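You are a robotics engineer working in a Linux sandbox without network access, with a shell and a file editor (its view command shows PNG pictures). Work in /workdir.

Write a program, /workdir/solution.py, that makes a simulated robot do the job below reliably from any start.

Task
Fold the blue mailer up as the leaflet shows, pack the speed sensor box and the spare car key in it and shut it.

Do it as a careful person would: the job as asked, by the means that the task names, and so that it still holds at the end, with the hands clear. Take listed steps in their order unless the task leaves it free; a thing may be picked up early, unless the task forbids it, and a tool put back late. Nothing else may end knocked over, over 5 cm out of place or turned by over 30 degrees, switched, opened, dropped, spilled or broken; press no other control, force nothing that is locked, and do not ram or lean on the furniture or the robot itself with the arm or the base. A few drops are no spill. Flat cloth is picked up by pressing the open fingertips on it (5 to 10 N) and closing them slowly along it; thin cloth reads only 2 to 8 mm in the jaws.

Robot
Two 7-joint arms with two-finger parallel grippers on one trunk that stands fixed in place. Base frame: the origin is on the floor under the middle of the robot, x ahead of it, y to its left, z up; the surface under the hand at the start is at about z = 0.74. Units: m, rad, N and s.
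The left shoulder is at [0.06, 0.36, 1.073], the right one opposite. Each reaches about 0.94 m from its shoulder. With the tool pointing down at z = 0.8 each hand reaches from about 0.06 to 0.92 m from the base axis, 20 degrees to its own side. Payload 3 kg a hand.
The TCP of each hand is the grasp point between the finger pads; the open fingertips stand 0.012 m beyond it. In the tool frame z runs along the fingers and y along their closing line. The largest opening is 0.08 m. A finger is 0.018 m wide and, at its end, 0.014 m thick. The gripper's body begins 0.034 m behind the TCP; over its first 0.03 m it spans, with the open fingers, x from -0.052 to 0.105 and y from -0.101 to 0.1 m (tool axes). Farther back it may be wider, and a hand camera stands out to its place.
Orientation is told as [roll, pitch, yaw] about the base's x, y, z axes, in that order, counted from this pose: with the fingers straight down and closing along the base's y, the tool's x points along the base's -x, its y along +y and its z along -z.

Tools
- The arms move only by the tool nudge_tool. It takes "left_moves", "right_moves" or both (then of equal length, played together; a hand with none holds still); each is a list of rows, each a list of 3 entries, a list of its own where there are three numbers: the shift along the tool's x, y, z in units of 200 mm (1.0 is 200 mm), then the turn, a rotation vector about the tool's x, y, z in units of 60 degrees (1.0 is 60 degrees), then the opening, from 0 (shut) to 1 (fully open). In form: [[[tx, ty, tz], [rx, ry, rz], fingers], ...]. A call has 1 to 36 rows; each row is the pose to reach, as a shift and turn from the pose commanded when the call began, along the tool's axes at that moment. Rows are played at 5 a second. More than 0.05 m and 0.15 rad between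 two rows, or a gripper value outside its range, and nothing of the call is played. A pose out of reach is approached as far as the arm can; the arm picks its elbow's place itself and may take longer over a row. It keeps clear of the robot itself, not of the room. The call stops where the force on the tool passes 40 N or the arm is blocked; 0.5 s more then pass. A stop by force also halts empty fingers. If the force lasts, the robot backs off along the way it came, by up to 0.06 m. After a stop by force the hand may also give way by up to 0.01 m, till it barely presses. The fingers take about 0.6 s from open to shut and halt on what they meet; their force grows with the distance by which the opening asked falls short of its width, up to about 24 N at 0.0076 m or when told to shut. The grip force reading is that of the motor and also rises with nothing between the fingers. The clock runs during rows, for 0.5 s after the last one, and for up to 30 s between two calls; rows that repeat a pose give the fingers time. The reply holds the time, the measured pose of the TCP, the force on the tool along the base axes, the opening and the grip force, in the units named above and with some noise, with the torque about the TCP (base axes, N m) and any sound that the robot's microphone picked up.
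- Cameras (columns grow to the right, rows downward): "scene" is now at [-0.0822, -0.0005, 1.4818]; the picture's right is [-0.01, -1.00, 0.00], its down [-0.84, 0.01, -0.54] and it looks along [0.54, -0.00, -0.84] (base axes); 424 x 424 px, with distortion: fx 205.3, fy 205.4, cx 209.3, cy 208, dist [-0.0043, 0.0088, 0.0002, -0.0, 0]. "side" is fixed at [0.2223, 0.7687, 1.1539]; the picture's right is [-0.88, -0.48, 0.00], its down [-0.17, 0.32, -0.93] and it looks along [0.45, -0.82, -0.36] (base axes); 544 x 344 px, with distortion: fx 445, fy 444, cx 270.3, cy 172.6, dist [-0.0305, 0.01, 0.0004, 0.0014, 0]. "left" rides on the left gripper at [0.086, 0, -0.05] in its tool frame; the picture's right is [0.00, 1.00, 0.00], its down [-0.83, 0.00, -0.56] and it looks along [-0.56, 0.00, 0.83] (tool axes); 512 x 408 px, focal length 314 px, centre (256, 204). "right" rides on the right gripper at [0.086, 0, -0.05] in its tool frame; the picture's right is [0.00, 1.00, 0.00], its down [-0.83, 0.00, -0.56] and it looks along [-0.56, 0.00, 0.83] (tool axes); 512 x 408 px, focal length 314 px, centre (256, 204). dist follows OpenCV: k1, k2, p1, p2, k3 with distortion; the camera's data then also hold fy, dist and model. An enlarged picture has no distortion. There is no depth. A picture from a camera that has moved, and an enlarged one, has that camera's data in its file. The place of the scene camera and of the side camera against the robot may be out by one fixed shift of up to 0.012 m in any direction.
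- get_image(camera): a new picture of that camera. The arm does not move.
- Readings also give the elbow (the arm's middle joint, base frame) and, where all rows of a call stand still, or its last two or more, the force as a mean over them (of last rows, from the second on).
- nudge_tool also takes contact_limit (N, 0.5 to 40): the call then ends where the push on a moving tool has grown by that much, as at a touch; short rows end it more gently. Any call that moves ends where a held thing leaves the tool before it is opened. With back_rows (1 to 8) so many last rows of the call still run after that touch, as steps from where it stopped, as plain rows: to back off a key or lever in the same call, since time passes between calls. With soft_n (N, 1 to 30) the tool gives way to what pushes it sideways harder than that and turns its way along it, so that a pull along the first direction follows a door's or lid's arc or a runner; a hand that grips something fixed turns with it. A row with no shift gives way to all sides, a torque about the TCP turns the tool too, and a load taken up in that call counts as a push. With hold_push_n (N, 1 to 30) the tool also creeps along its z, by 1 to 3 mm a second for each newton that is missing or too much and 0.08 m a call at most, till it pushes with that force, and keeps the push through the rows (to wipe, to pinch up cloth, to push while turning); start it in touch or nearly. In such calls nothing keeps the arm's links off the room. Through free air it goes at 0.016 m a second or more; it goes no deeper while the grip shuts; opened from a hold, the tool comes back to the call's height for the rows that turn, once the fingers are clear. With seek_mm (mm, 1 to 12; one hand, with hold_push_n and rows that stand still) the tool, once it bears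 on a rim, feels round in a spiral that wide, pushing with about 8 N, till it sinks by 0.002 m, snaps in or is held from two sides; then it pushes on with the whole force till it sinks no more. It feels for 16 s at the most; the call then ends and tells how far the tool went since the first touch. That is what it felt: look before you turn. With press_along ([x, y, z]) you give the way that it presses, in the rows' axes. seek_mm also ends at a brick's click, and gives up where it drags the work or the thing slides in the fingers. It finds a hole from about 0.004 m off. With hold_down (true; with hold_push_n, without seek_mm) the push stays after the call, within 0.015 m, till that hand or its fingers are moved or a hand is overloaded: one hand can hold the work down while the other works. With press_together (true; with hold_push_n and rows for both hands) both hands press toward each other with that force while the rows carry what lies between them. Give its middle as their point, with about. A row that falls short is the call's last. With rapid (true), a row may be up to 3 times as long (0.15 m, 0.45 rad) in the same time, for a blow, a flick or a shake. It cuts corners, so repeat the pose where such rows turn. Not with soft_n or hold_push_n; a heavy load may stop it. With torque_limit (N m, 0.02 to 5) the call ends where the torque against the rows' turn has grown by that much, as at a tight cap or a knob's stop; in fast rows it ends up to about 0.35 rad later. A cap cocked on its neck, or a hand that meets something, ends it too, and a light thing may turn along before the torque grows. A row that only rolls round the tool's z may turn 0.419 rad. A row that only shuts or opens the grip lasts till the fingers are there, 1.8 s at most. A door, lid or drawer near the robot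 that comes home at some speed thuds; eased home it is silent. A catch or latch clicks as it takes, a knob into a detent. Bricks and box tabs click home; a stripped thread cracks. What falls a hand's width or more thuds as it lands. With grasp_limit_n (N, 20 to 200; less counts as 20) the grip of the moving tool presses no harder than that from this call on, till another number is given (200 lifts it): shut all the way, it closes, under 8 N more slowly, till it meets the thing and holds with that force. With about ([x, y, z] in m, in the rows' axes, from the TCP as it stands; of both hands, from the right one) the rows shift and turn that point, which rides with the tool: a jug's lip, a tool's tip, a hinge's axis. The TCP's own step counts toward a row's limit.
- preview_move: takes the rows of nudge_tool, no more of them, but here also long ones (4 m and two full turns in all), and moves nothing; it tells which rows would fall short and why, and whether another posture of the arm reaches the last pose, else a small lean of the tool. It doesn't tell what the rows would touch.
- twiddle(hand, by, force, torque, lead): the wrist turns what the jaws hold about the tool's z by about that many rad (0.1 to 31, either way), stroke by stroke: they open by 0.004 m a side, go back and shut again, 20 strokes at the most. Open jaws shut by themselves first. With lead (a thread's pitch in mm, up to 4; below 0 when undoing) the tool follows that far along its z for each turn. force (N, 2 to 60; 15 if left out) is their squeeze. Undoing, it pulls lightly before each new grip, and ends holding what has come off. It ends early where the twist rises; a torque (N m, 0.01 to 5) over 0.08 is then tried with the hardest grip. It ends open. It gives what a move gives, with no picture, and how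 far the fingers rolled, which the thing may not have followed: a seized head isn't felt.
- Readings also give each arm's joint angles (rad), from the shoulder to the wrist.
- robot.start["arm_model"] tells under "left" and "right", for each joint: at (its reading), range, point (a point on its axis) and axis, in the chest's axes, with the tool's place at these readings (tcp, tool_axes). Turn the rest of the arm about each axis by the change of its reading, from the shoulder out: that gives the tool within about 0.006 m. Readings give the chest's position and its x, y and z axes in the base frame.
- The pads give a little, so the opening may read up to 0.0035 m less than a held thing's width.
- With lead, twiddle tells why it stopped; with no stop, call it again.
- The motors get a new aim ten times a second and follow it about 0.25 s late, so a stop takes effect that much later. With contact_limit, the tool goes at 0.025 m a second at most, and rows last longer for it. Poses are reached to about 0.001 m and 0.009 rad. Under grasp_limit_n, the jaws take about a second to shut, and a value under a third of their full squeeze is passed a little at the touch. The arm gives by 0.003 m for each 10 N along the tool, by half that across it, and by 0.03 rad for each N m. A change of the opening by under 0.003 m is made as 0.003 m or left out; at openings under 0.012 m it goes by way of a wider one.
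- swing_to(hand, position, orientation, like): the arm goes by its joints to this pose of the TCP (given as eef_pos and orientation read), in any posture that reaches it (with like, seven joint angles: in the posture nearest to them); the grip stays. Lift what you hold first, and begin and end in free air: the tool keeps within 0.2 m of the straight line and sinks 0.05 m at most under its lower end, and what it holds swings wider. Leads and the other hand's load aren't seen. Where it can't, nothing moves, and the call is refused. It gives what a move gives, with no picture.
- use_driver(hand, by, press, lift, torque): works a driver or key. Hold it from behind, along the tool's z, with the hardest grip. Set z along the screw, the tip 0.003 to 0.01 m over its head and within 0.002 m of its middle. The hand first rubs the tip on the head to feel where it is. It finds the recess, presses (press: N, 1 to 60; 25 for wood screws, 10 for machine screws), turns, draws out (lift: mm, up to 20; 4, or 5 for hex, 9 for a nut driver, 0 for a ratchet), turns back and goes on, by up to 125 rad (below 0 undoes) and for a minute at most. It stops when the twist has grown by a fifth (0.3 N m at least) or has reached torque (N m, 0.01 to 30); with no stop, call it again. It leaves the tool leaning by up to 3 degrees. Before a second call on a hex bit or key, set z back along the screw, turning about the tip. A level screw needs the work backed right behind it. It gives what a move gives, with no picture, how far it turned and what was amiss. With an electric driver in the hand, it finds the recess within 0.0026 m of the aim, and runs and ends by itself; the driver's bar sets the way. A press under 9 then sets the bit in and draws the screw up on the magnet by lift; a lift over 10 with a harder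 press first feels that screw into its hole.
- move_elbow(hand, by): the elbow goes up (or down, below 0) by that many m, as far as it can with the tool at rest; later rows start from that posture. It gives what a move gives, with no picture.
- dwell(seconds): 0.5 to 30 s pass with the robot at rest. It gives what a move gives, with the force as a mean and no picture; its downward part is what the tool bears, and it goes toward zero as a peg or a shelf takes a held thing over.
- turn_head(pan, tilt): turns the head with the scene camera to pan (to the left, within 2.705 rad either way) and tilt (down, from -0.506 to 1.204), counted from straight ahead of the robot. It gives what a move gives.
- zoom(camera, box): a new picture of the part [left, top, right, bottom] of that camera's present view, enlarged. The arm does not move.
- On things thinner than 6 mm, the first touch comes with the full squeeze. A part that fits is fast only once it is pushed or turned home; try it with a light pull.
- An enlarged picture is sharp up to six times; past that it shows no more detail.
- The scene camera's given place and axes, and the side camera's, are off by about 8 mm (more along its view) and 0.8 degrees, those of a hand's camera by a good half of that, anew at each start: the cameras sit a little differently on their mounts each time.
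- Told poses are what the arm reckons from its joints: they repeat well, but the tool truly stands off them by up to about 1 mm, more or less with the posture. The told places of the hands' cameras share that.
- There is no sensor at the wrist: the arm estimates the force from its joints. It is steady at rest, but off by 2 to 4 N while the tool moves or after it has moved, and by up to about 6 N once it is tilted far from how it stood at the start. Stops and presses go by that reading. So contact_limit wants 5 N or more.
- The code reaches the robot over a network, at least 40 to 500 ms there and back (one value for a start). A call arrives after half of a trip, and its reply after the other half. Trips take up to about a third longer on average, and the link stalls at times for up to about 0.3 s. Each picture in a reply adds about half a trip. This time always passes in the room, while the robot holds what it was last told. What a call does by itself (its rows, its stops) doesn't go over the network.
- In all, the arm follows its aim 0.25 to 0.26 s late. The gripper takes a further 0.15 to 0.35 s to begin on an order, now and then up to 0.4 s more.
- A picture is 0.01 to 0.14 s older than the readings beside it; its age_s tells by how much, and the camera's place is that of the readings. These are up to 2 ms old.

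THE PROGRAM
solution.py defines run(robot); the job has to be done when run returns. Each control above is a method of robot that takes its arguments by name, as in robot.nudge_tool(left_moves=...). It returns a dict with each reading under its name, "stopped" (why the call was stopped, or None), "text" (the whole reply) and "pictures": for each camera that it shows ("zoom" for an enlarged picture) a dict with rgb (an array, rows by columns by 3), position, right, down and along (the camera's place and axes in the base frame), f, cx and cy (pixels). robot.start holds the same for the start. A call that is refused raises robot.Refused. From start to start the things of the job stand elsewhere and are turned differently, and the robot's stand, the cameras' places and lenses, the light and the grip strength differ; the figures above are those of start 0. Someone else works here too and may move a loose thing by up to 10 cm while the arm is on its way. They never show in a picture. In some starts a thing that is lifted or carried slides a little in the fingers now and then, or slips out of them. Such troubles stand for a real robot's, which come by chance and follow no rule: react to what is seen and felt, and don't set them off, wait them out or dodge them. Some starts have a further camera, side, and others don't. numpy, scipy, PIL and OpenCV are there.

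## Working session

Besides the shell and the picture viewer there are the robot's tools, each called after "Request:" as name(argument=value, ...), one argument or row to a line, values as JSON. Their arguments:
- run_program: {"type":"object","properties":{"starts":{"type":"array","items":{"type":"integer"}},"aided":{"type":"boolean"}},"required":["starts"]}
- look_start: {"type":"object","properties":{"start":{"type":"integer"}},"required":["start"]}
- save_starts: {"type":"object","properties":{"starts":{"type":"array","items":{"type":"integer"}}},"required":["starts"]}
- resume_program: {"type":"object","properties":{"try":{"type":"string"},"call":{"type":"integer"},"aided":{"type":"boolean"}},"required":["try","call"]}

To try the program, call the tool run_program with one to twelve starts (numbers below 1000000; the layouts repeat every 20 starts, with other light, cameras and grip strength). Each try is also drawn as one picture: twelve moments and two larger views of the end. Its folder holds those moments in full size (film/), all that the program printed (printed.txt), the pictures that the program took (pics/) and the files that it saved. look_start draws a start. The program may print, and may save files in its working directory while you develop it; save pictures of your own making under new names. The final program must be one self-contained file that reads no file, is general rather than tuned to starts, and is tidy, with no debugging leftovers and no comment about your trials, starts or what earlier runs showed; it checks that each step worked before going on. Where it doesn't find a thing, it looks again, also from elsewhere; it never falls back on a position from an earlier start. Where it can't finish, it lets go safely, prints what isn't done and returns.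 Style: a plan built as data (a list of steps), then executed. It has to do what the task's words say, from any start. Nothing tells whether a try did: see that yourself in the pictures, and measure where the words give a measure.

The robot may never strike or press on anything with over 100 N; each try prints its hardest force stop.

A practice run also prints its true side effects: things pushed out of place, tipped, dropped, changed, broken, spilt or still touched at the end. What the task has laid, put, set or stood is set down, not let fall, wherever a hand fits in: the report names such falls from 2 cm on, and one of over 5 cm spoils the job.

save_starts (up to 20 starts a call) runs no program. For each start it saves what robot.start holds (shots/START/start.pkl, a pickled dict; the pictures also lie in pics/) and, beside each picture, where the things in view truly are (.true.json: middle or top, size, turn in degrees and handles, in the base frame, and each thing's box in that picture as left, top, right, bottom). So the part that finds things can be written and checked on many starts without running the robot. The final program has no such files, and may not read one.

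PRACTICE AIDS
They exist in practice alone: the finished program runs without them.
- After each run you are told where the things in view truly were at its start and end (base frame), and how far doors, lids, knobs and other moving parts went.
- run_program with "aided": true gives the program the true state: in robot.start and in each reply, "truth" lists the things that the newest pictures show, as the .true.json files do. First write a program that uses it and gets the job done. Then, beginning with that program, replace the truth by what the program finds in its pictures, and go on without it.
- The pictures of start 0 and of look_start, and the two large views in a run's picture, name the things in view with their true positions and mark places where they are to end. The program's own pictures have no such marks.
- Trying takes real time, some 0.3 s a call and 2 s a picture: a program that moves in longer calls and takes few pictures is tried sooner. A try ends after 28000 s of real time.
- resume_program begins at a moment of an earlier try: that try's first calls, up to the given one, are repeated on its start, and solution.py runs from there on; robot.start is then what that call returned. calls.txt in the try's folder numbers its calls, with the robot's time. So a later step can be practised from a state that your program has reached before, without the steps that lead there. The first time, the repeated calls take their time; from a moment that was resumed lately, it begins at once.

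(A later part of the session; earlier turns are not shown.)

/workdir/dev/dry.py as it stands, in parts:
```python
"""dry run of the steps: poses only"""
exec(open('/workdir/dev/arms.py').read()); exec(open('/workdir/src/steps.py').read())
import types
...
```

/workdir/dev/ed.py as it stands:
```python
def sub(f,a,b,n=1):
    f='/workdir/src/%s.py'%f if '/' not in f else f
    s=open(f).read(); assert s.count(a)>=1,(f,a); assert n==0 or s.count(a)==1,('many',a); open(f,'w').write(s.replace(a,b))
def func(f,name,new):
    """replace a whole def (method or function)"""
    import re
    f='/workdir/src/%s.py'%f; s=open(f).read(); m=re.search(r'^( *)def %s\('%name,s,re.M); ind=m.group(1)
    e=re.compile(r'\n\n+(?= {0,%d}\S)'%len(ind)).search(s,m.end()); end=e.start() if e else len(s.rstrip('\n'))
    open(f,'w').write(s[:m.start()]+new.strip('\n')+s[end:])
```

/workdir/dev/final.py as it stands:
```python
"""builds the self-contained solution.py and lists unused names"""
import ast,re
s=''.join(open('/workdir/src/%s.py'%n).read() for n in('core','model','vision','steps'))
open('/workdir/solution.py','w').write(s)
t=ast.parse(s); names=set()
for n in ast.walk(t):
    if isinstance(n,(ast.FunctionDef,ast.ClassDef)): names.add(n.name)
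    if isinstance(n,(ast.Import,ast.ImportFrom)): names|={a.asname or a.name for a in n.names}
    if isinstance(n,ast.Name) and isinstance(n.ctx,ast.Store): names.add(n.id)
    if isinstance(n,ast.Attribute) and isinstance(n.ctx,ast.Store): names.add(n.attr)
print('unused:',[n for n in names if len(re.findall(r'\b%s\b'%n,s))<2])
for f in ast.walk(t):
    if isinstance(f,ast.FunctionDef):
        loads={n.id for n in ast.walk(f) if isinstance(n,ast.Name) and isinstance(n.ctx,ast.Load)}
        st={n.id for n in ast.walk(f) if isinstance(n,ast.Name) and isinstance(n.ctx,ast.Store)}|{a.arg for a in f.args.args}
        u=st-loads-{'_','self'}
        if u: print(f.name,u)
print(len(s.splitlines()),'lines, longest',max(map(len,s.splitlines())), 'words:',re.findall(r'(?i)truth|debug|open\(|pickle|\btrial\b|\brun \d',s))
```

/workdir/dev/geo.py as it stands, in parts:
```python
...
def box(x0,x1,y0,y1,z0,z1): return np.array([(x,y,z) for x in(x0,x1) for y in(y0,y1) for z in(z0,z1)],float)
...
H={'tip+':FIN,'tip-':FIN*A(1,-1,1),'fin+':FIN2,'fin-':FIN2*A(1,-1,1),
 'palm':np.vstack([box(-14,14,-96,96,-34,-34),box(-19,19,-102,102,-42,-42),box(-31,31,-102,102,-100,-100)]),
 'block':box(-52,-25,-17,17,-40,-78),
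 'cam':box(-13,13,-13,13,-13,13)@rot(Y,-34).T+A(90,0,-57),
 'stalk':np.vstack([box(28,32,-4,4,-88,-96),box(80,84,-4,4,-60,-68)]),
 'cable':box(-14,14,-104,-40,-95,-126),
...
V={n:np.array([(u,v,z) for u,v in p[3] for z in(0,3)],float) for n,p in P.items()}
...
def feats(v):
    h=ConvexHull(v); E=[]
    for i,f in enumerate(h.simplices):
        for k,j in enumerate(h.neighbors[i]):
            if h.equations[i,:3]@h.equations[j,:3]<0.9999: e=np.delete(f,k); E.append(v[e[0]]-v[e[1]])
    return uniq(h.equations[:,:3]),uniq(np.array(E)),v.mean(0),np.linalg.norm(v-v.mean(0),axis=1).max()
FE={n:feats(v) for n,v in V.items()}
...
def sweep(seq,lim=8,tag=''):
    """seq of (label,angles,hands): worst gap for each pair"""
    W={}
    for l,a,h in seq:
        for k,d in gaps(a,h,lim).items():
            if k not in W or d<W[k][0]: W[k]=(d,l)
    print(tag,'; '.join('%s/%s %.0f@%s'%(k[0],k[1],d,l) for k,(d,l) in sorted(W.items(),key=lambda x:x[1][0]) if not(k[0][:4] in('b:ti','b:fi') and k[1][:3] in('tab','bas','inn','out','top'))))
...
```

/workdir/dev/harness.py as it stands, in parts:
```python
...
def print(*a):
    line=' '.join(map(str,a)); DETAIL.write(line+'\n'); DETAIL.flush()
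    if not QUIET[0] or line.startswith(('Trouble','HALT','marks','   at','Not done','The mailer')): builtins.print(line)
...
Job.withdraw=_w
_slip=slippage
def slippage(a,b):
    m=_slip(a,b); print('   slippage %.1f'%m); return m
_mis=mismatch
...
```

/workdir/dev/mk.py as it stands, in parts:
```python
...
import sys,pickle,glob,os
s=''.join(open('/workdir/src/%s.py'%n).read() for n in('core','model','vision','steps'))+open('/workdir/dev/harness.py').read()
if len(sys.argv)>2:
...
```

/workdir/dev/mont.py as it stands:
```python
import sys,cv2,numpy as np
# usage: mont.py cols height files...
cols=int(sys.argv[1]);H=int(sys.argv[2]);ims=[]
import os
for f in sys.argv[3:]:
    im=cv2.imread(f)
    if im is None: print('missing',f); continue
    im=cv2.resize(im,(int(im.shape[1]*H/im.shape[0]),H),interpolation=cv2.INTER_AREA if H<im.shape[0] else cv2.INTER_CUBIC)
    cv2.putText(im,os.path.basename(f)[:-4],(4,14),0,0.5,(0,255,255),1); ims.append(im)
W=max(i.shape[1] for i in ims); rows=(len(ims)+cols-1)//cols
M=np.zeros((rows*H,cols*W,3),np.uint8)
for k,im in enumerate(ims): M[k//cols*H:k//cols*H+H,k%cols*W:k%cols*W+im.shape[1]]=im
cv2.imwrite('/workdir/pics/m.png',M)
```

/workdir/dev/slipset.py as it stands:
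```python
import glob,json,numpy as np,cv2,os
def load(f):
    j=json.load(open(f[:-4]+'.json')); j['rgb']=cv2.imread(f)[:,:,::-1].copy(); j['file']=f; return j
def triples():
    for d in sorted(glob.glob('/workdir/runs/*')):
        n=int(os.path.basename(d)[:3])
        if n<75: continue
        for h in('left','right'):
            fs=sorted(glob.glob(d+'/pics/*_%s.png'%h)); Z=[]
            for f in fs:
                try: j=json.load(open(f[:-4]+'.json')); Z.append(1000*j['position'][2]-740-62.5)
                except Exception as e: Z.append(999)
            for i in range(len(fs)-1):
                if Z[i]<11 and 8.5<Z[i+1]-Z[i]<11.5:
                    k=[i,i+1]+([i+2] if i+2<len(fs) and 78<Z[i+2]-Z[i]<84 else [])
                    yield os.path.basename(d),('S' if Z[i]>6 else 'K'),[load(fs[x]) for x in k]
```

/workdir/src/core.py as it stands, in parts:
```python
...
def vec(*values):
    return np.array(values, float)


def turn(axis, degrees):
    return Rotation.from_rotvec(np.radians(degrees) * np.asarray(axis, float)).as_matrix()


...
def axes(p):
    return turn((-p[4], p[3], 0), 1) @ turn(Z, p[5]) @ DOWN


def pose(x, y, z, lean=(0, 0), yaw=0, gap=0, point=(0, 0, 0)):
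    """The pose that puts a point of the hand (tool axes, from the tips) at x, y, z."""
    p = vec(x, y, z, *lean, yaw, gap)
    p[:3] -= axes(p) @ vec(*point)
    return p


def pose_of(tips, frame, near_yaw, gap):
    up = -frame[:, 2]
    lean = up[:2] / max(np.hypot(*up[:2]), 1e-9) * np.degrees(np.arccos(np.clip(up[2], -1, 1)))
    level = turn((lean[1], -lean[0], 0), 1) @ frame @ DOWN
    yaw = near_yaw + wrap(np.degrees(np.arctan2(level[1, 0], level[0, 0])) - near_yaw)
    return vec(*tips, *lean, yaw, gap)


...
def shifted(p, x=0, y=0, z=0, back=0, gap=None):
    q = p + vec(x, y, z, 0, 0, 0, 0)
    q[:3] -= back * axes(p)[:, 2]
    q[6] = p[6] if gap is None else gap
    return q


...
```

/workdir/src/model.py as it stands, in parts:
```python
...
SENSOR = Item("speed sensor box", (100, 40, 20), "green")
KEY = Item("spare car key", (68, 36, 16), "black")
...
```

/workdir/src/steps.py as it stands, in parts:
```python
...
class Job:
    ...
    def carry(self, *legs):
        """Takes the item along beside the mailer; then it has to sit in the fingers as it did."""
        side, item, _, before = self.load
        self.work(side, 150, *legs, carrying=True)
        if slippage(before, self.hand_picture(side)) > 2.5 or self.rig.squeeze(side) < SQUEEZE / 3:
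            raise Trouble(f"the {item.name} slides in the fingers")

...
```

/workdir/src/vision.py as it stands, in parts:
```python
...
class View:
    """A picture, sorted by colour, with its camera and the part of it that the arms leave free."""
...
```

View /workdir/pics/slips.png

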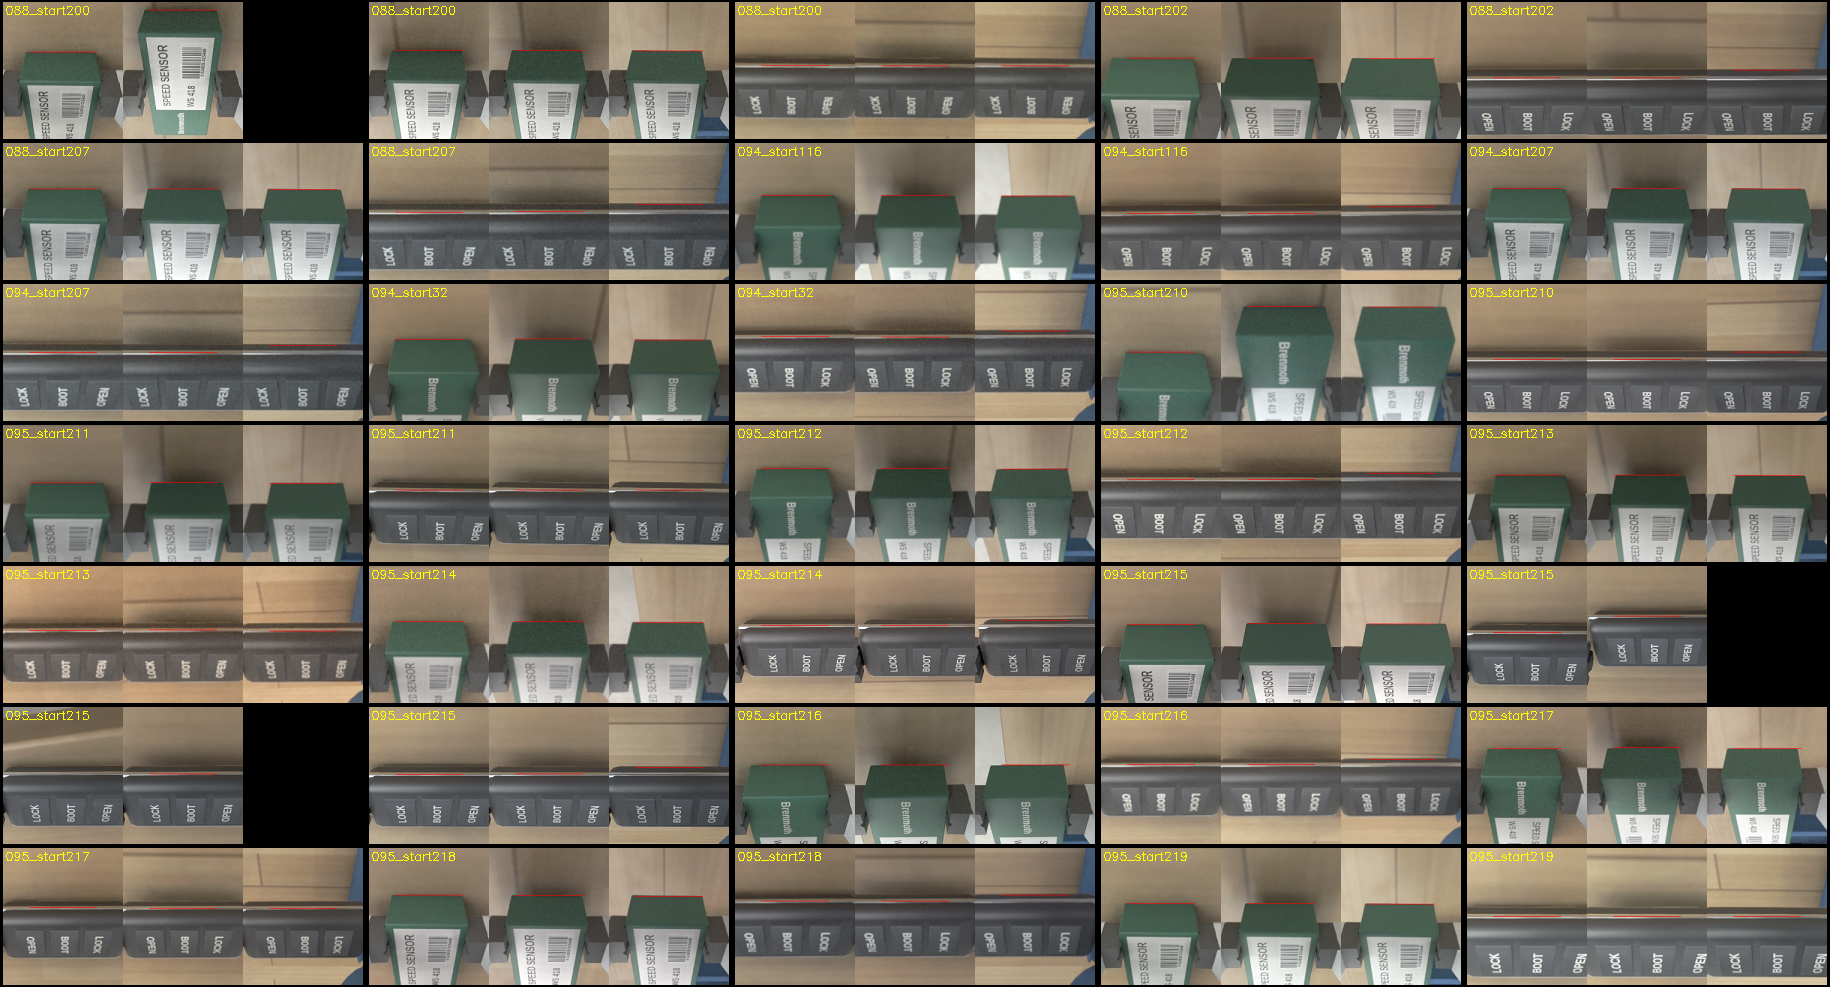

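```bash
cd /workdir && cat > /tmp/s.py <<'E'
import sys; sys.path.insert(0,'/workdir/dev')
from slipset import *
exec(''.join(open('/workdir/src/%s.py'%n).read() for n in('core','model','vision')))
def sl(k,before,now,t0,reach=25):
    def patch(picture, margin):
        top, left, bottom, right = (picture["f"] * vec(t0, -0.15, 0.55, 0.15) + 2 * [picture["cy"], picture["cx"]]).astype(int)
        v=View(picture)
        grey = cv2.GaussianBlur(np.float32(v.green if k=='S' else v.light), (0, 0), 1.5)
        return grey[top - margin:bottom + margin, left:right]
    l=cv2.matchTemplate(patch(now, reach), patch(before, 0), cv2.TM_CCOEFF_NORMED)[:,0]
    return (np.argmax(l)-reach)*95/now['f'], l.max()
for d,k,P in sorted(triples(),key=lambda t:t[1]):
    print(d,k,'   ||   '.join(' | '.join('%5.1f %.2f'%sl(k,P[0],p,t0) for p in P[1:]) for t0 in(0.08,0.33)))
E
python3 /tmp/s.py
```

```text
088_start200 K   0.0 0.94 |   0.0 0.84   ||     0.0 0.99 |  -0.3 0.97
088_start202 K   0.0 0.96 |   0.0 0.79   ||     0.0 0.99 |   0.0 0.98
088_start207 K   0.0 0.95 |   0.0 0.82   ||     0.0 0.99 |   0.0 0.98
094_start116 K  -0.3 0.90 |   0.3 0.72   ||     0.0 0.99 |   0.0 0.98
094_start207 K   0.0 0.95 |   0.0 0.82   ||     0.0 0.99 |   0.0 0.98
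094_start32 K   0.0 0.93 |   0.0 0.82   ||     0.0 0.99 |   0.0 0.90
095_start210 K  -0.3 0.92 |   0.0 0.82   ||     0.0 0.97 |   0.0 0.98
095_start211 K   0.0 0.96 |   0.0 0.80   ||     0.0 0.99 |   0.0 0.99
095_start212 K   0.0 0.91 |   0.3 0.78   ||     0.0 1.00 |   0.0 0.91
095_start213 K  -0.3 0.92 |   0.3 0.79   ||     0.0 0.98 |  -0.3 0.96
095_start214 K   0.0 0.94 |   0.0 0.83   ||     0.0 0.99 |   0.0 0.92
095_start215 K  -7.6 0.78   ||    -7.6 0.59
095_start215 K   0.0 0.88   ||     0.0 0.99
095_start215 K   0.0 0.90 |   0.3 0.82   ||     0.0 0.99 |   0.0 0.99
095_start216 K  -0.3 0.90 |   0.0 0.81   ||     0.0 0.98 |   0.0 0.90
095_start217 K   0.0 0.97 |   0.0 0.85   ||     0.0 1.00 |   0.0 0.94
095_start218 K   0.0 0.97 |   0.0 0.87   ||     0.0 1.00 |   0.0 0.93
095_start219 K   0.0 0.94 |   0.3 0.80   ||     0.0 0.98 |   0.0 0.99
088_start200 S   2.7 -0.34   ||    -7.6 0.07
088_start200 S   0.0 0.98 |   0.0 0.98   ||     0.0 0.99 |   0.0 0.99
088_start202 S   0.0 1.00 |   0.0 1.00   ||    -0.3 1.00 |  -0.3 1.00
088_start207 S   0.0 0.99 |   0.0 0.99   ||    -0.3 0.97 |  -0.3 0.98
094_start116 S  -0.6 0.54 |  -0.6 0.62   ||    -1.2 0.24 |  -0.3 0.30
094_start207 S   0.0 0.99 |   0.0 0.99   ||    -0.3 0.97 |  -0.3 0.96
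094_start32 S  -0.6 0.73 |  -0.3 0.71   ||     0.0 0.38 |   0.0 0.37
095_start210 S  -7.6 0.07 |  -7.6 0.02   ||    -3.3 0.25 |  -4.2 0.24
095_start211 S   0.0 1.00 |   0.0 1.00   ||     0.0 0.99 |   0.0 1.00
095_start212 S  -0.6 0.62 |  -0.3 0.64   ||    -0.3 0.36 |   0.0 0.39
095_start213 S   0.0 0.99 |   0.0 0.99   ||     0.0 0.98 |   0.0 0.98
095_start214 S   0.0 0.99 |   0.0 0.99   ||    -0.3 1.00 |  -0.3 1.00
095_start215 S  -0.6 0.99 |  -0.3 1.00   ||    -0.3 0.99 |  -0.3 0.99
095_start216 S  -0.6 0.70 |  -0.3 0.77   ||    -0.6 0.35 |   0.0 0.41
095_start217 S  -0.9 0.89 |  -0.6 0.90   ||    -1.2 0.80 |  -1.2 0.85
095_start218 S   0.0 0.98 |   0.0 1.00   ||    -0.3 0.98 |  -0.3 0.99
095_start219 S   0.0 0.99 |   0.0 1.00   ||     0.0 1.00 |   0.0 1.00
```

```bash
cd /workdir && python3 - <<'E'
exec(open('/workdir/dev/ed.py').read())
func('vision','slippage','''def slippage(item, before, now):
    """How far an item has moved along the pads from one picture of the hand that holds it to another.

    The carton is told by where its green end begins; the key, whose rim mirrors the table, by its buttons."""
    reach, distance = 25, 95
    top, left, bottom, right = (now["f"] * vec(0.33, -0.15, 0.55, 0.15) + 2 * [now["cy"], now["cx"]]).astype(int)
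    views = View(before), View(now)
    if item.colour == "green":
        first, last = (np.argmax(view.green[:, left:right].mean(1) > 0.5) for view in views)
        return abs(last - first) * distance / now["f"]
    first, last = (cv2.GaussianBlur(view.light, (0, 0), 1.5)[:, left:right] for view in views)
    likeness = cv2.matchTemplate(last[top - reach:bottom + reach], first[top:bottom], cv2.TM_CCOEFF_NORMED)
    return abs(np.argmax(likeness) - reach) * distance / now["f"] if likeness.max() > 0.7 else np.inf
''')
sub('steps','slippage(before, self','slippage(item, before, self')
s=open('dev/harness.py').read().replace("def slippage(a,b):\n    m=_slip(a,b)","def slippage(i,a,b):\n    m=_slip(i,a,b)"); open('dev/harness.py','w').write(s)
E
cat > /tmp/s.py <<'E'
import sys; sys.path.insert(0,'/workdir/dev')
from slipset import *
exec(''.join(open('/workdir/src/%s.py'%n).read() for n in('core','model','vision')))
for d,k,P in sorted(triples(),key=lambda t:t[1]):
    s=''
    if k=='S':
        for p in P:
            g=View(p).green[:,209:303].mean(1); r=np.argmax(g>0.5); s+='  [%d above %.2f below %.2f]'%(r,g[:r-4].max(),g[r+3:r+25].min())
    print(d,k,' | '.join('%5.1f'%slippage(SENSOR if k=='S' else KEY,P[0],p) for p in P[1:]),s)
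E
python3 /tmp/s.py; grep -n "def slippage" -B3 -A18 src/vision.py | tail -8
```

```text
088_start200 K   0.0 |   0.3 
088_start202 K   0.0 |   0.0 
088_start207 K   0.0 |   0.0 
094_start116 K   0.0 |   0.0 
094_start207 K   0.0 |   0.0 
094_start32 K   0.0 |   0.0 
095_start210 K   0.0 |   0.0 
095_start211 K   0.0 |   0.0 
095_start212 K   0.0 |   0.0 
095_start213 K   0.0 |   0.3 
095_start214 K   0.0 |   0.0 
095_start215 K   inf 
095_start215 K   0.0 
095_start215 K   0.0 |   0.0 
095_start216 K   0.0 |   0.0 
095_start217 K   0.0 |   0.0 
095_start218 K   0.0 |   0.0 
095_start219 K   0.0 |   0.0 
088_start200 S  16.1   [265 above 0.00 below 0.97]  [213 above 0.37 below 0.51]
088_start200 S   0.0 |   0.0   [263 above 0.00 below 0.69]  [263 above 0.00 below 0.88]  [263 above 0.00 below 0.93]
088_start202 S   0.3 |   0.0   [276 above 0.00 below 1.00]  [275 above 0.00 below 1.00]  [276 above 0.00 below 1.00]
088_start207 S   0.3 |   0.6   [258 above 0.00 below 1.00]  [259 above 0.00 below 0.96]  [260 above 0.00 below 0.93]
094_start116 S   0.6 |   0.3   [269 above 0.00 below 1.00]  [271 above 0.00 below 0.93]  [270 above 0.00 below 1.00]
094_start207 S   0.0 |   0.3   [257 above 0.00 below 1.00]  [257 above 0.00 below 0.98]  [258 above 0.00 below 0.96]
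094_start32 S   0.0 |   0.3   [274 above 0.00 below 1.00]  [274 above 0.00 below 1.00]  [275 above 0.00 below 0.99]
095_start210 S  22.7 |  22.7   [296 above 0.00 below 1.00]  [221 above 0.00 below 0.78]  [221 above 0.00 below 0.88]
095_start211 S   0.0 |   0.3   [278 above 0.00 below 1.00]  [278 above 0.00 below 0.94]  [279 above 0.00 below 1.00]
095_start212 S   0.3 |   0.3   [255 above 0.00 below 1.00]  [254 above 0.00 below 0.94]  [256 above 0.00 below 0.90]
095_start213 S   0.0 |   0.3   [265 above 0.00 below 1.00]  [265 above 0.00 below 1.00]  [266 above 0.00 below 1.00]
095_start214 S   0.0 |   0.3   [275 above 0.00 below 0.99]  [275 above 0.00 below 0.89]  [276 above 0.00 below 0.96]
095_start215 S   0.6 |   0.0   [279 above 0.00 below 1.00]  [277 above 0.00 below 1.00]  [279 above 0.00 below 1.00]
095_start216 S   0.0 |   0.0   [278 above 0.00 below 1.00]  [278 above 0.00 below 0.94]  [278 above 0.00 below 1.00]
095_start217 S   0.6 |   0.3   [252 above 0.00 below 0.96]  [250 above 0.00 below 0.97]  [251 above 0.00 below 0.96]
095_start218 S   0.6 |   0.3   [261 above 0.00 below 1.00]  [263 above 0.00 below 0.87]  [262 above 0.00 below 0.98]
095_start219 S   0.3 |   0.3   [274 above 0.00 below 1.00]  [275 above 0.00 below 0.94]  [275 above 0.00 below 1.00]
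242-    likeness = cv2.matchTemplate(last[top - reach:bottom + reach], first[top:bottom], cv2.TM_CCOEFF_NORMED)
243-    return abs(np.argmax(likeness) - reach) * distance / now["f"] if likeness.max() > 0.7 else np.inf
244-
245-
246-def calibrate(views, sites):
247-    """How each camera sits off its told place, from its views of the flat blank and the sites seen in them."""
248-    cameras, site = list(views), sites["left"]
249-    guess = [site] + [vec(*views[name][0].frame @ (*(site - sites[name])[:2], 0), 0, 0, 0) for name in cameras]
```

```bash
cd /workdir; cat > /tmp/pb.py <<'E'
import sys; sys.path.insert(0,'/workdir/dev')
import geo
exec(''.join(open('/workdir/src/%s.py'%n).read() for n in('core','model')))
a=dict(front=90,back=89,**{k+s:90 for k in('fear','bear','outer','top','inner') for s in'LR'})
def setitem(slide):
    # tool frame: x toward the camera side; sensor centre 38 mm to -x, bottom 8 below the tips
    v=geo.box(-88+slide,12+slide,-20,20,0.5,20.5); geo.H['item']=v; geo.V['a:item']=v; geo.FE['a:item']=geo.feats(v)
level = pose(0, 38, -2, yaw=-90)
slant = turn(Z, -26.5) @ turn(X, 31) @ turn(Y, -37)
down = pose_of(vec(-2, -8, 46.5) + slant @ level[:3], slant @ axes(level), -120, 0)
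print('down',down.round(1))
def seq(P):
    for i,(p,q) in enumerate(zip(P,P[1:])):
        for t in np.linspace(0,1,15):
            r=p+(q-p)*t; yield '%.2f'%(i+t),a,{'a':(shifted(r,back=12.5)[:3],axes(r),38)}
for slide in (0,25,-10):
    setitem(slide)
    p=shifted(down,x=-25,z=72)
    geo.sweep(seq([pose(-55,210,90,yaw=-90),pose(-67, 165, 92, yaw=-90), pose(-67, 70, 92, yaw=-90),p]),15,'in %d'%slide)
    geo.sweep(seq([p,shifted(down, x=-3, z=55), shifted(down, z=20),down]),15,'down %d'%slide)
    d=pose(p[0],300,8,yaw=p[5]); geo.sweep(seq([p,shifted(p,x=-10),shifted(d,z=100),shifted(d,z=12)]),15,'back %d'%slide)
E
python3 /tmp/pb.py
```

```text
down [  14.    21.3   64.7  -46.4   -6.4 -127.1    0. ]
in 0 a:item/front 13@3.00
down 0 a:item/base 1@3.00; a:palm/front 1@3.00; a:block/front 2@3.00; a:item/table 4@3.00; a:fin-/front 4@3.00; a:item/front 8@1.21; a:palm/fearL 10@2.93; a:palm/innerL 11@2.93; a:palm/topL 12@3.00; a:palm/lid 12@3.00; a:palm/flap 12@2.57; a:palm/outerL 12@2.93
back 0 a:item/table 12@3.00; a:item/front 13@0.00
in 25 
down 25 a:palm/front 1@3.00; a:block/front 2@3.00; a:fin-/front 4@3.00; a:item/lid 6@3.00; a:palm/fearL 10@2.93; a:palm/innerL 11@2.93; a:palm/topL 12@3.00; a:palm/lid 12@3.00; a:palm/flap 12@2.57; a:palm/outerL 12@2.93; a:item/base 13@3.00
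back 25 a:item/table 12@3.00
in -10 a:item/front 7@3.00
down -10 a:item/base -5@3.00; a:item/table -2@3.00; a:palm/front 1@3.00; a:block/front 2@3.00; a:item/front 3@0.29; a:fin-/front 4@3.00; a:palm/fearL 10@2.93; a:palm/innerL 11@2.93; a:palm/topL 12@3.00; a:palm/lid 12@3.00; a:palm/flap 12@2.57; a:palm/outerL 12@2.93; a:item/innerR 13@2.00; a:item/topR 14@1.64
back -10 a:item/front 7@0.00; a:item/table 12@3.00
```

```bash
cd /workdir && python3 dev/mont.py 3 420 runs/096_start210/r16.png runs/096_start210/r17.png runs/096_start210/r18.png
```

```text
(no output)
```

View /workdir/pics/m.png

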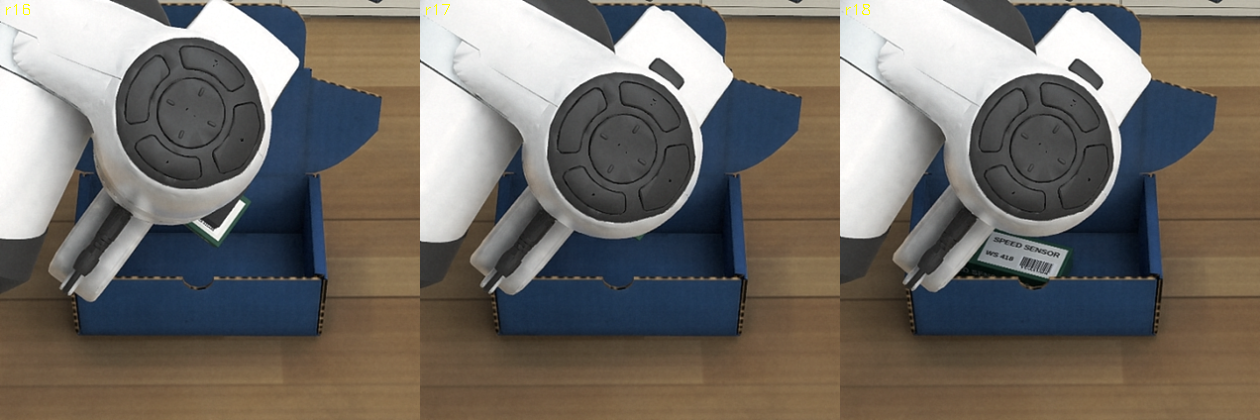

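```bash
cd /workdir; python3 dev/final.py && cp -r src keep/src_097 && df -h /workdir | tail -1
```

```text
unused: ['run']
by_its_end {'side'}
by_its_ends {'side'}
1392 lines, longest 140 words: []
/dev/vda        252G  3.0G   79G   4% /
```

Request:
run_program(
  starts=[210,220,221,222,223,224,225,226,227,228,229],
)

```text
start 210: the program ran to its end; ended at 783 s after 350 calls; force stops 0; side effects: speed sensor box was let fall 3 cm into its place; picture: runs/097_start210/film.png
truly, at the start (base frame, m): blue mailer middle [0.612, -0.11, 0.741], turned -116.0 degrees; speed sensor box middle [0.668, 0.247, 0.75], turned -13.0 degrees; blue mailer inside top [0.616, -0.112, 0.743], turned -116.0 degrees; spare car key middle [0.71, -0.388, 0.748], turned -113.0 degrees; blue mailer right front ear middle [0.492, -0.171, 0.741], turned to -0.0 degrees (shut 90.0, open 0.0); blue mailer right inner wall middle [0.53, -0.277, 0.741], turned to -0.0 degrees (shut 90.0, open 0.0); blue mailer right wall top middle [0.544, -0.247, 0.741], turned to -0.0 degrees (shut 90.0, open 0.0); blue mailer right outer wall middle [0.559, -0.217, 0.741], turned to -0.0 degrees (shut 90.0, open 0.0); blue mailer right back ear middle [0.637, -0.242, 0.741], turned to 0.0 degrees (shut 90.0, open 0.0); blue mailer front wall middle [0.539, -0.074, 0.741], turned to 0.0 degrees (shut 90.0, open 0.0); blue mailer left front ear middle [0.587, 0.022, 0.741], turned to -0.0 degrees (shut 90.0, open 0.0); blue mailer left inner wall middle [0.694, 0.057, 0.741], turned to -0.0 degrees (shut 90.0, open 0.0); blue mailer left wall top middle [0.679, 0.027, 0.741], turned to -0.0 degrees (shut 90.0, open 0.0); blue mailer back wall middle [0.686, -0.147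, 0.741], turned to -0.0 degrees (shut 90.0, open 0.0); blue mailer left outer wall middle [0.664, -0.003, 0.741], turned to -0.0 degrees (shut 90.0, open 0.0); blue mailer right lid wing middle [0.714, -0.271, 0.741], turned to 0.0 degrees (shut 90.0, open 0.0)
truly, at the end (base frame, m): blue mailer middle [0.601, -0.001, 0.741], turned -91.0 degrees; speed sensor box middle [0.629, -0.006, 0.753], turned -92.0 degrees; blue mailer inside top [0.605, -0.001, 0.743], turned -91.0 degrees; spare car key middle [0.591, 0.001, 0.751], turned -92.0 degrees; blue mailer right wall top middle [0.599, -0.086, 0.803], turned to 80.9 degrees (shut 90.0, open 0.0); blue mailer left wall top middle [0.603, 0.084, 0.803], turned to 81.2 degrees (shut 90.0, open 0.0); blue mailer right outer wall middle [0.599, -0.089, 0.772], turned to 89.6 degrees (shut 90.0, open 0.0); blue mailer left outer wall middle [0.604, 0.088, 0.772], turned to 89.6 degrees (shut 90.0, open 0.0); blue mailer right front ear middle [0.57, -0.085, 0.771], turned to 89.5 degrees (shut 90.0, open 0.0); blue mailer left front ear middle [0.574, 0.085, 0.771], turned to 89.4 degrees (shut 90.0, open 0.0); blue mailer right inner wall middle [0.599, -0.082, 0.774], turned to 98.4 degrees (shut 90.0, open 0.0); blue mailer left inner wall middle [0.603, 0.08, 0.774], turned to 98.1 degrees (shut 90.0, open 0.0); blue mailer right back ear middle [0.628, -0.087, 0.77], turned to 89.5 degrees (shut 90.0, open 0.0); blue mailer right lid wing middle [0.601, -0.076, 0.778], turned to 96.2 degrees (shut 90.0, open 0.0); blue mailer left lid wing middle [0.605, 0.074, 0.778], turned to 94.2 degrees (shut 90.0, open 0.0); blue mailer left back ear middle [0.632, 0.083, 0.77], turned to 89.5 degrees (shut 90.0, open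 0.0)
truly, parts that move: blue mailer right front ear turns from 90 (shut) to 0 (open) degrees: -0 at the start, -1.8 to 162.5 on the way, 89.5 at the end; blue mailer right inner wall turns from 90 (shut) to 0 (open) degrees: -0 at the start, -0 to 107.3 on the way, 98.4 at the end; blue mailer right wall top turns from 90 (shut) to 0 (open) degrees: -0 at the start, -0.3 to 97.7 on the way, 80.9 at the end; blue mailer right outer wall turns from 90 (shut) to 0 (open) degrees: -0 at the start, -0.1 to 90.1 on the way, 89.6 at the end; blue mailer right back ear turns from 90 (shut) to 0 (open) degrees: 0 at the start, -30.4 to 151.9 on the way, 89.5 at the end; blue mailer front wall turns from 90 (shut) to 0 (open) degrees: 0 at the start, -2.4 to 135.3 on the way, 89.3 at the end; blue mailer left front ear turns from 90 (shut) to 0 (open) degrees: -0 at the start, -1.8 to 156.7 on the way, 89.4 at the end; blue mailer left inner wall turns from 90 (shut) to 0 (open) degrees: -0 at the start, -0 to 108.6 on the way, 98.1 at the end
The mailer is folded, packed and shut.

start 220: the program ran to its end; ended at 752 s after 352 calls; force stops 0; side effects: speed sensor box was let fall 3 cm into its place; picture: runs/097_start220/film.png
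truly, at the start (base frame, m): blue mailer middle [0.609, 0.064, 0.741], turned -63.0 degrees; speed sensor box middle [0.615, 0.286, 0.75], turned 163.0 degrees; blue mailer inside top [0.612, 0.065, 0.743], turned -63.0 degrees; spare car key middle [0.542, -0.191, 0.748], turned -29.0 degrees; blue mailer right front ear middle [0.586, -0.069, 0.741], turned to -0.0 degrees (shut 90.0, open 0.0); blue mailer left inner wall middle [0.524, 0.229, 0.741], turned to -0.0 degrees (shut 90.0, open 0.0); blue mailer left wall top middle [0.539, 0.2, 0.741], turned to -0.0 degrees (shut 90.0, open 0.0); blue mailer right inner wall middle [0.694, -0.102, 0.741], turned to -0.0 degrees (shut 90.0, open 0.0); blue mailer left outer wall middle [0.555, 0.169, 0.741], turned to -0.0 degrees (shut 90.0, open 0.0); blue mailer right wall top middle [0.679, -0.072, 0.741], turned to -0.0 degrees (shut 90.0, open 0.0); blue mailer right outer wall middle [0.663, -0.042, 0.741], turned to -0.0 degrees (shut 90.0, open 0.0); blue mailer left front ear middle [0.488, 0.122, 0.741], turned to -0.0 degrees (shut 90.0, open 0.0); blue mailer left back ear middle [0.632, 0.196, 0.741], turned to 0.0 degrees (shut 90.0, open 0.0); blue mailer front wall middle [0.536, 0.026, 0.741], turned to 0.0 degrees (shut 90.0, open 0.0); blue mailer right back ear middle [0.73, 0.005, 0.741], turned to 0.0 degrees (shut 90.0, open 0.0); blue mailer left lid wing middle [0.708, 0.226, 0.741], turned to 0.0 degrees (shut 90.0, open 0.0)
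truly, at the end (base frame, m): blue mailer middle [0.592, -0.001, 0.741], turned -91.0 degrees; speed sensor box middle [0.619, -0.011, 0.753], turned 89.0 degrees; blue mailer inside top [0.596, -0.002, 0.743], turned -91.0 degrees; spare car key middle [0.581, -0.001, 0.751], turned 89.0 degrees; blue mailer right wall top middle [0.591, -0.087, 0.803], turned to 82.8 degrees (shut 90.0, open 0.0); blue mailer left wall top middle [0.593, 0.084, 0.803], turned to 82.9 degrees (shut 90.0, open 0.0); blue mailer right front ear middle [0.561, -0.086, 0.771], turned to 89.4 degrees (shut 90.0, open 0.0); blue mailer left front ear middle [0.563, 0.084, 0.771], turned to 89.4 degrees (shut 90.0, open 0.0); blue mailer right outer wall middle [0.591, -0.09, 0.772], turned to 89.6 degrees (shut 90.0, open 0.0); blue mailer left outer wall middle [0.593, 0.087, 0.772], turned to 89.6 degrees (shut 90.0, open 0.0); blue mailer right inner wall middle [0.591, -0.083, 0.774], turned to 96.5 degrees (shut 90.0, open 0.0); blue mailer left inner wall middle [0.593, 0.08, 0.774], turned to 96.4 degrees (shut 90.0, open 0.0); blue mailer right lid wing middle [0.592, -0.077, 0.778], turned to 94.7 degrees (shut 90.0, open 0.0); blue mailer left lid wing middle [0.594, 0.075, 0.778], turned to 91.1 degrees (shut 90.0, open 0.0); blue mailer right back ear middle [0.619, -0.087, 0.77], turned to 89.5 degrees (shut 90.0, open 0.0); blue mailer left back ear middle [0.621, 0.083, 0.77], turned to 89.5 degrees (shut 90.0, open 0.0)
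truly, parts that move: blue mailer right front ear turns from 90 (shut) to 0 (open) degrees: -0 at the start, -0 to 161.7 on the way, 89.4 at the end; blue mailer left inner wall turns from 90 (shut) to 0 (open) degrees: -0 at the start, -0 to 105.7 on the way, 96.4 at the end; blue mailer left wall top turns from 90 (shut) to 0 (open) degrees: -0 at the start, -0 to 98.2 on the way, 82.9 at the end; blue mailer right inner wall turns from 90 (shut) to 0 (open) degrees: -0 at the start, -0 to 106.8 on the way, 96.5 at the end; blue mailer left outer wall turns from 90 (shut) to 0 (open) degrees: -0 at the start, -0 to 89.8 on the way, 89.6 at the end; blue mailer right wall top turns from 90 (shut) to 0 (open) degrees: -0 at the start, -0.3 to 98.9 on the way, 82.8 at the end; blue mailer right outer wall turns from 90 (shut) to 0 (open) degrees: -0 at the start, -0 to 90.3 on the way, 89.6 at the end; blue mailer left front ear turns from 90 (shut) to 0 (open) degrees: -0 at the start, -0 to 161.4 on the way, 89.4 at the end
The mailer is folded, packed and shut.

start 221: the program ran to its end; ended at 869 s after 349 calls; force stops 0; side effects: speed sensor box was let fall 3 cm into its place; picture: runs/097_start221/film.png
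truly, at the start (base frame, m): blue mailer middle [0.597, 0.02, 0.741], turned 147.0 degrees; speed sensor box middle [0.568, 0.241, 0.75], turned -132.0 degrees; blue mailer inside top [0.595, 0.017, 0.743], turned 147.0 degrees; spare car key middle [0.726, -0.47, 0.748], turned 129.0 degrees; blue mailer right front ear middle [0.551, 0.146, 0.741], turned to -0.0 degrees (shut 90.0, open 0.0); blue mailer right wall top middle [0.469, 0.104, 0.741], turned to -0.0 degrees (shut 90.0, open 0.0); blue mailer right outer wall middle [0.497, 0.085, 0.741], turned to -0.0 degrees (shut 90.0, open 0.0); blue mailer right inner wall middle [0.441, 0.122, 0.741], turned to -0.0 degrees (shut 90.0, open 0.0); blue mailer right back ear middle [0.463, 0.012, 0.741], turned to 0.0 degrees (shut 90.0, open 0.0); blue mailer front wall middle [0.642, 0.089, 0.741], turned to 0.0 degrees (shut 90.0, open 0.0); blue mailer back wall middle [0.552, -0.049, 0.741], turned to -0.0 degrees (shut 90.0, open 0.0); blue mailer right lid wing middle [0.425, -0.062, 0.741], turned to -0.0 degrees (shut 90.0, open 0.0); blue mailer tuck flap middle [0.466, -0.18, 0.741], turned to -0.0 degrees (shut 90.0, open 0.0); blue mailer left lid wing middle [0.591, -0.17, 0.741], turned to 0.0 degrees (shut 90.0, open 0.0); blue mailer left front ear middle [0.731, 0.029, 0.741], turned to -0.0 degrees (shut 90.0, open 0.0); blue mailer lid middle [0.508, -0.116, 0.741], turned to -0.0 degrees (shut 90.0, open 0.0)
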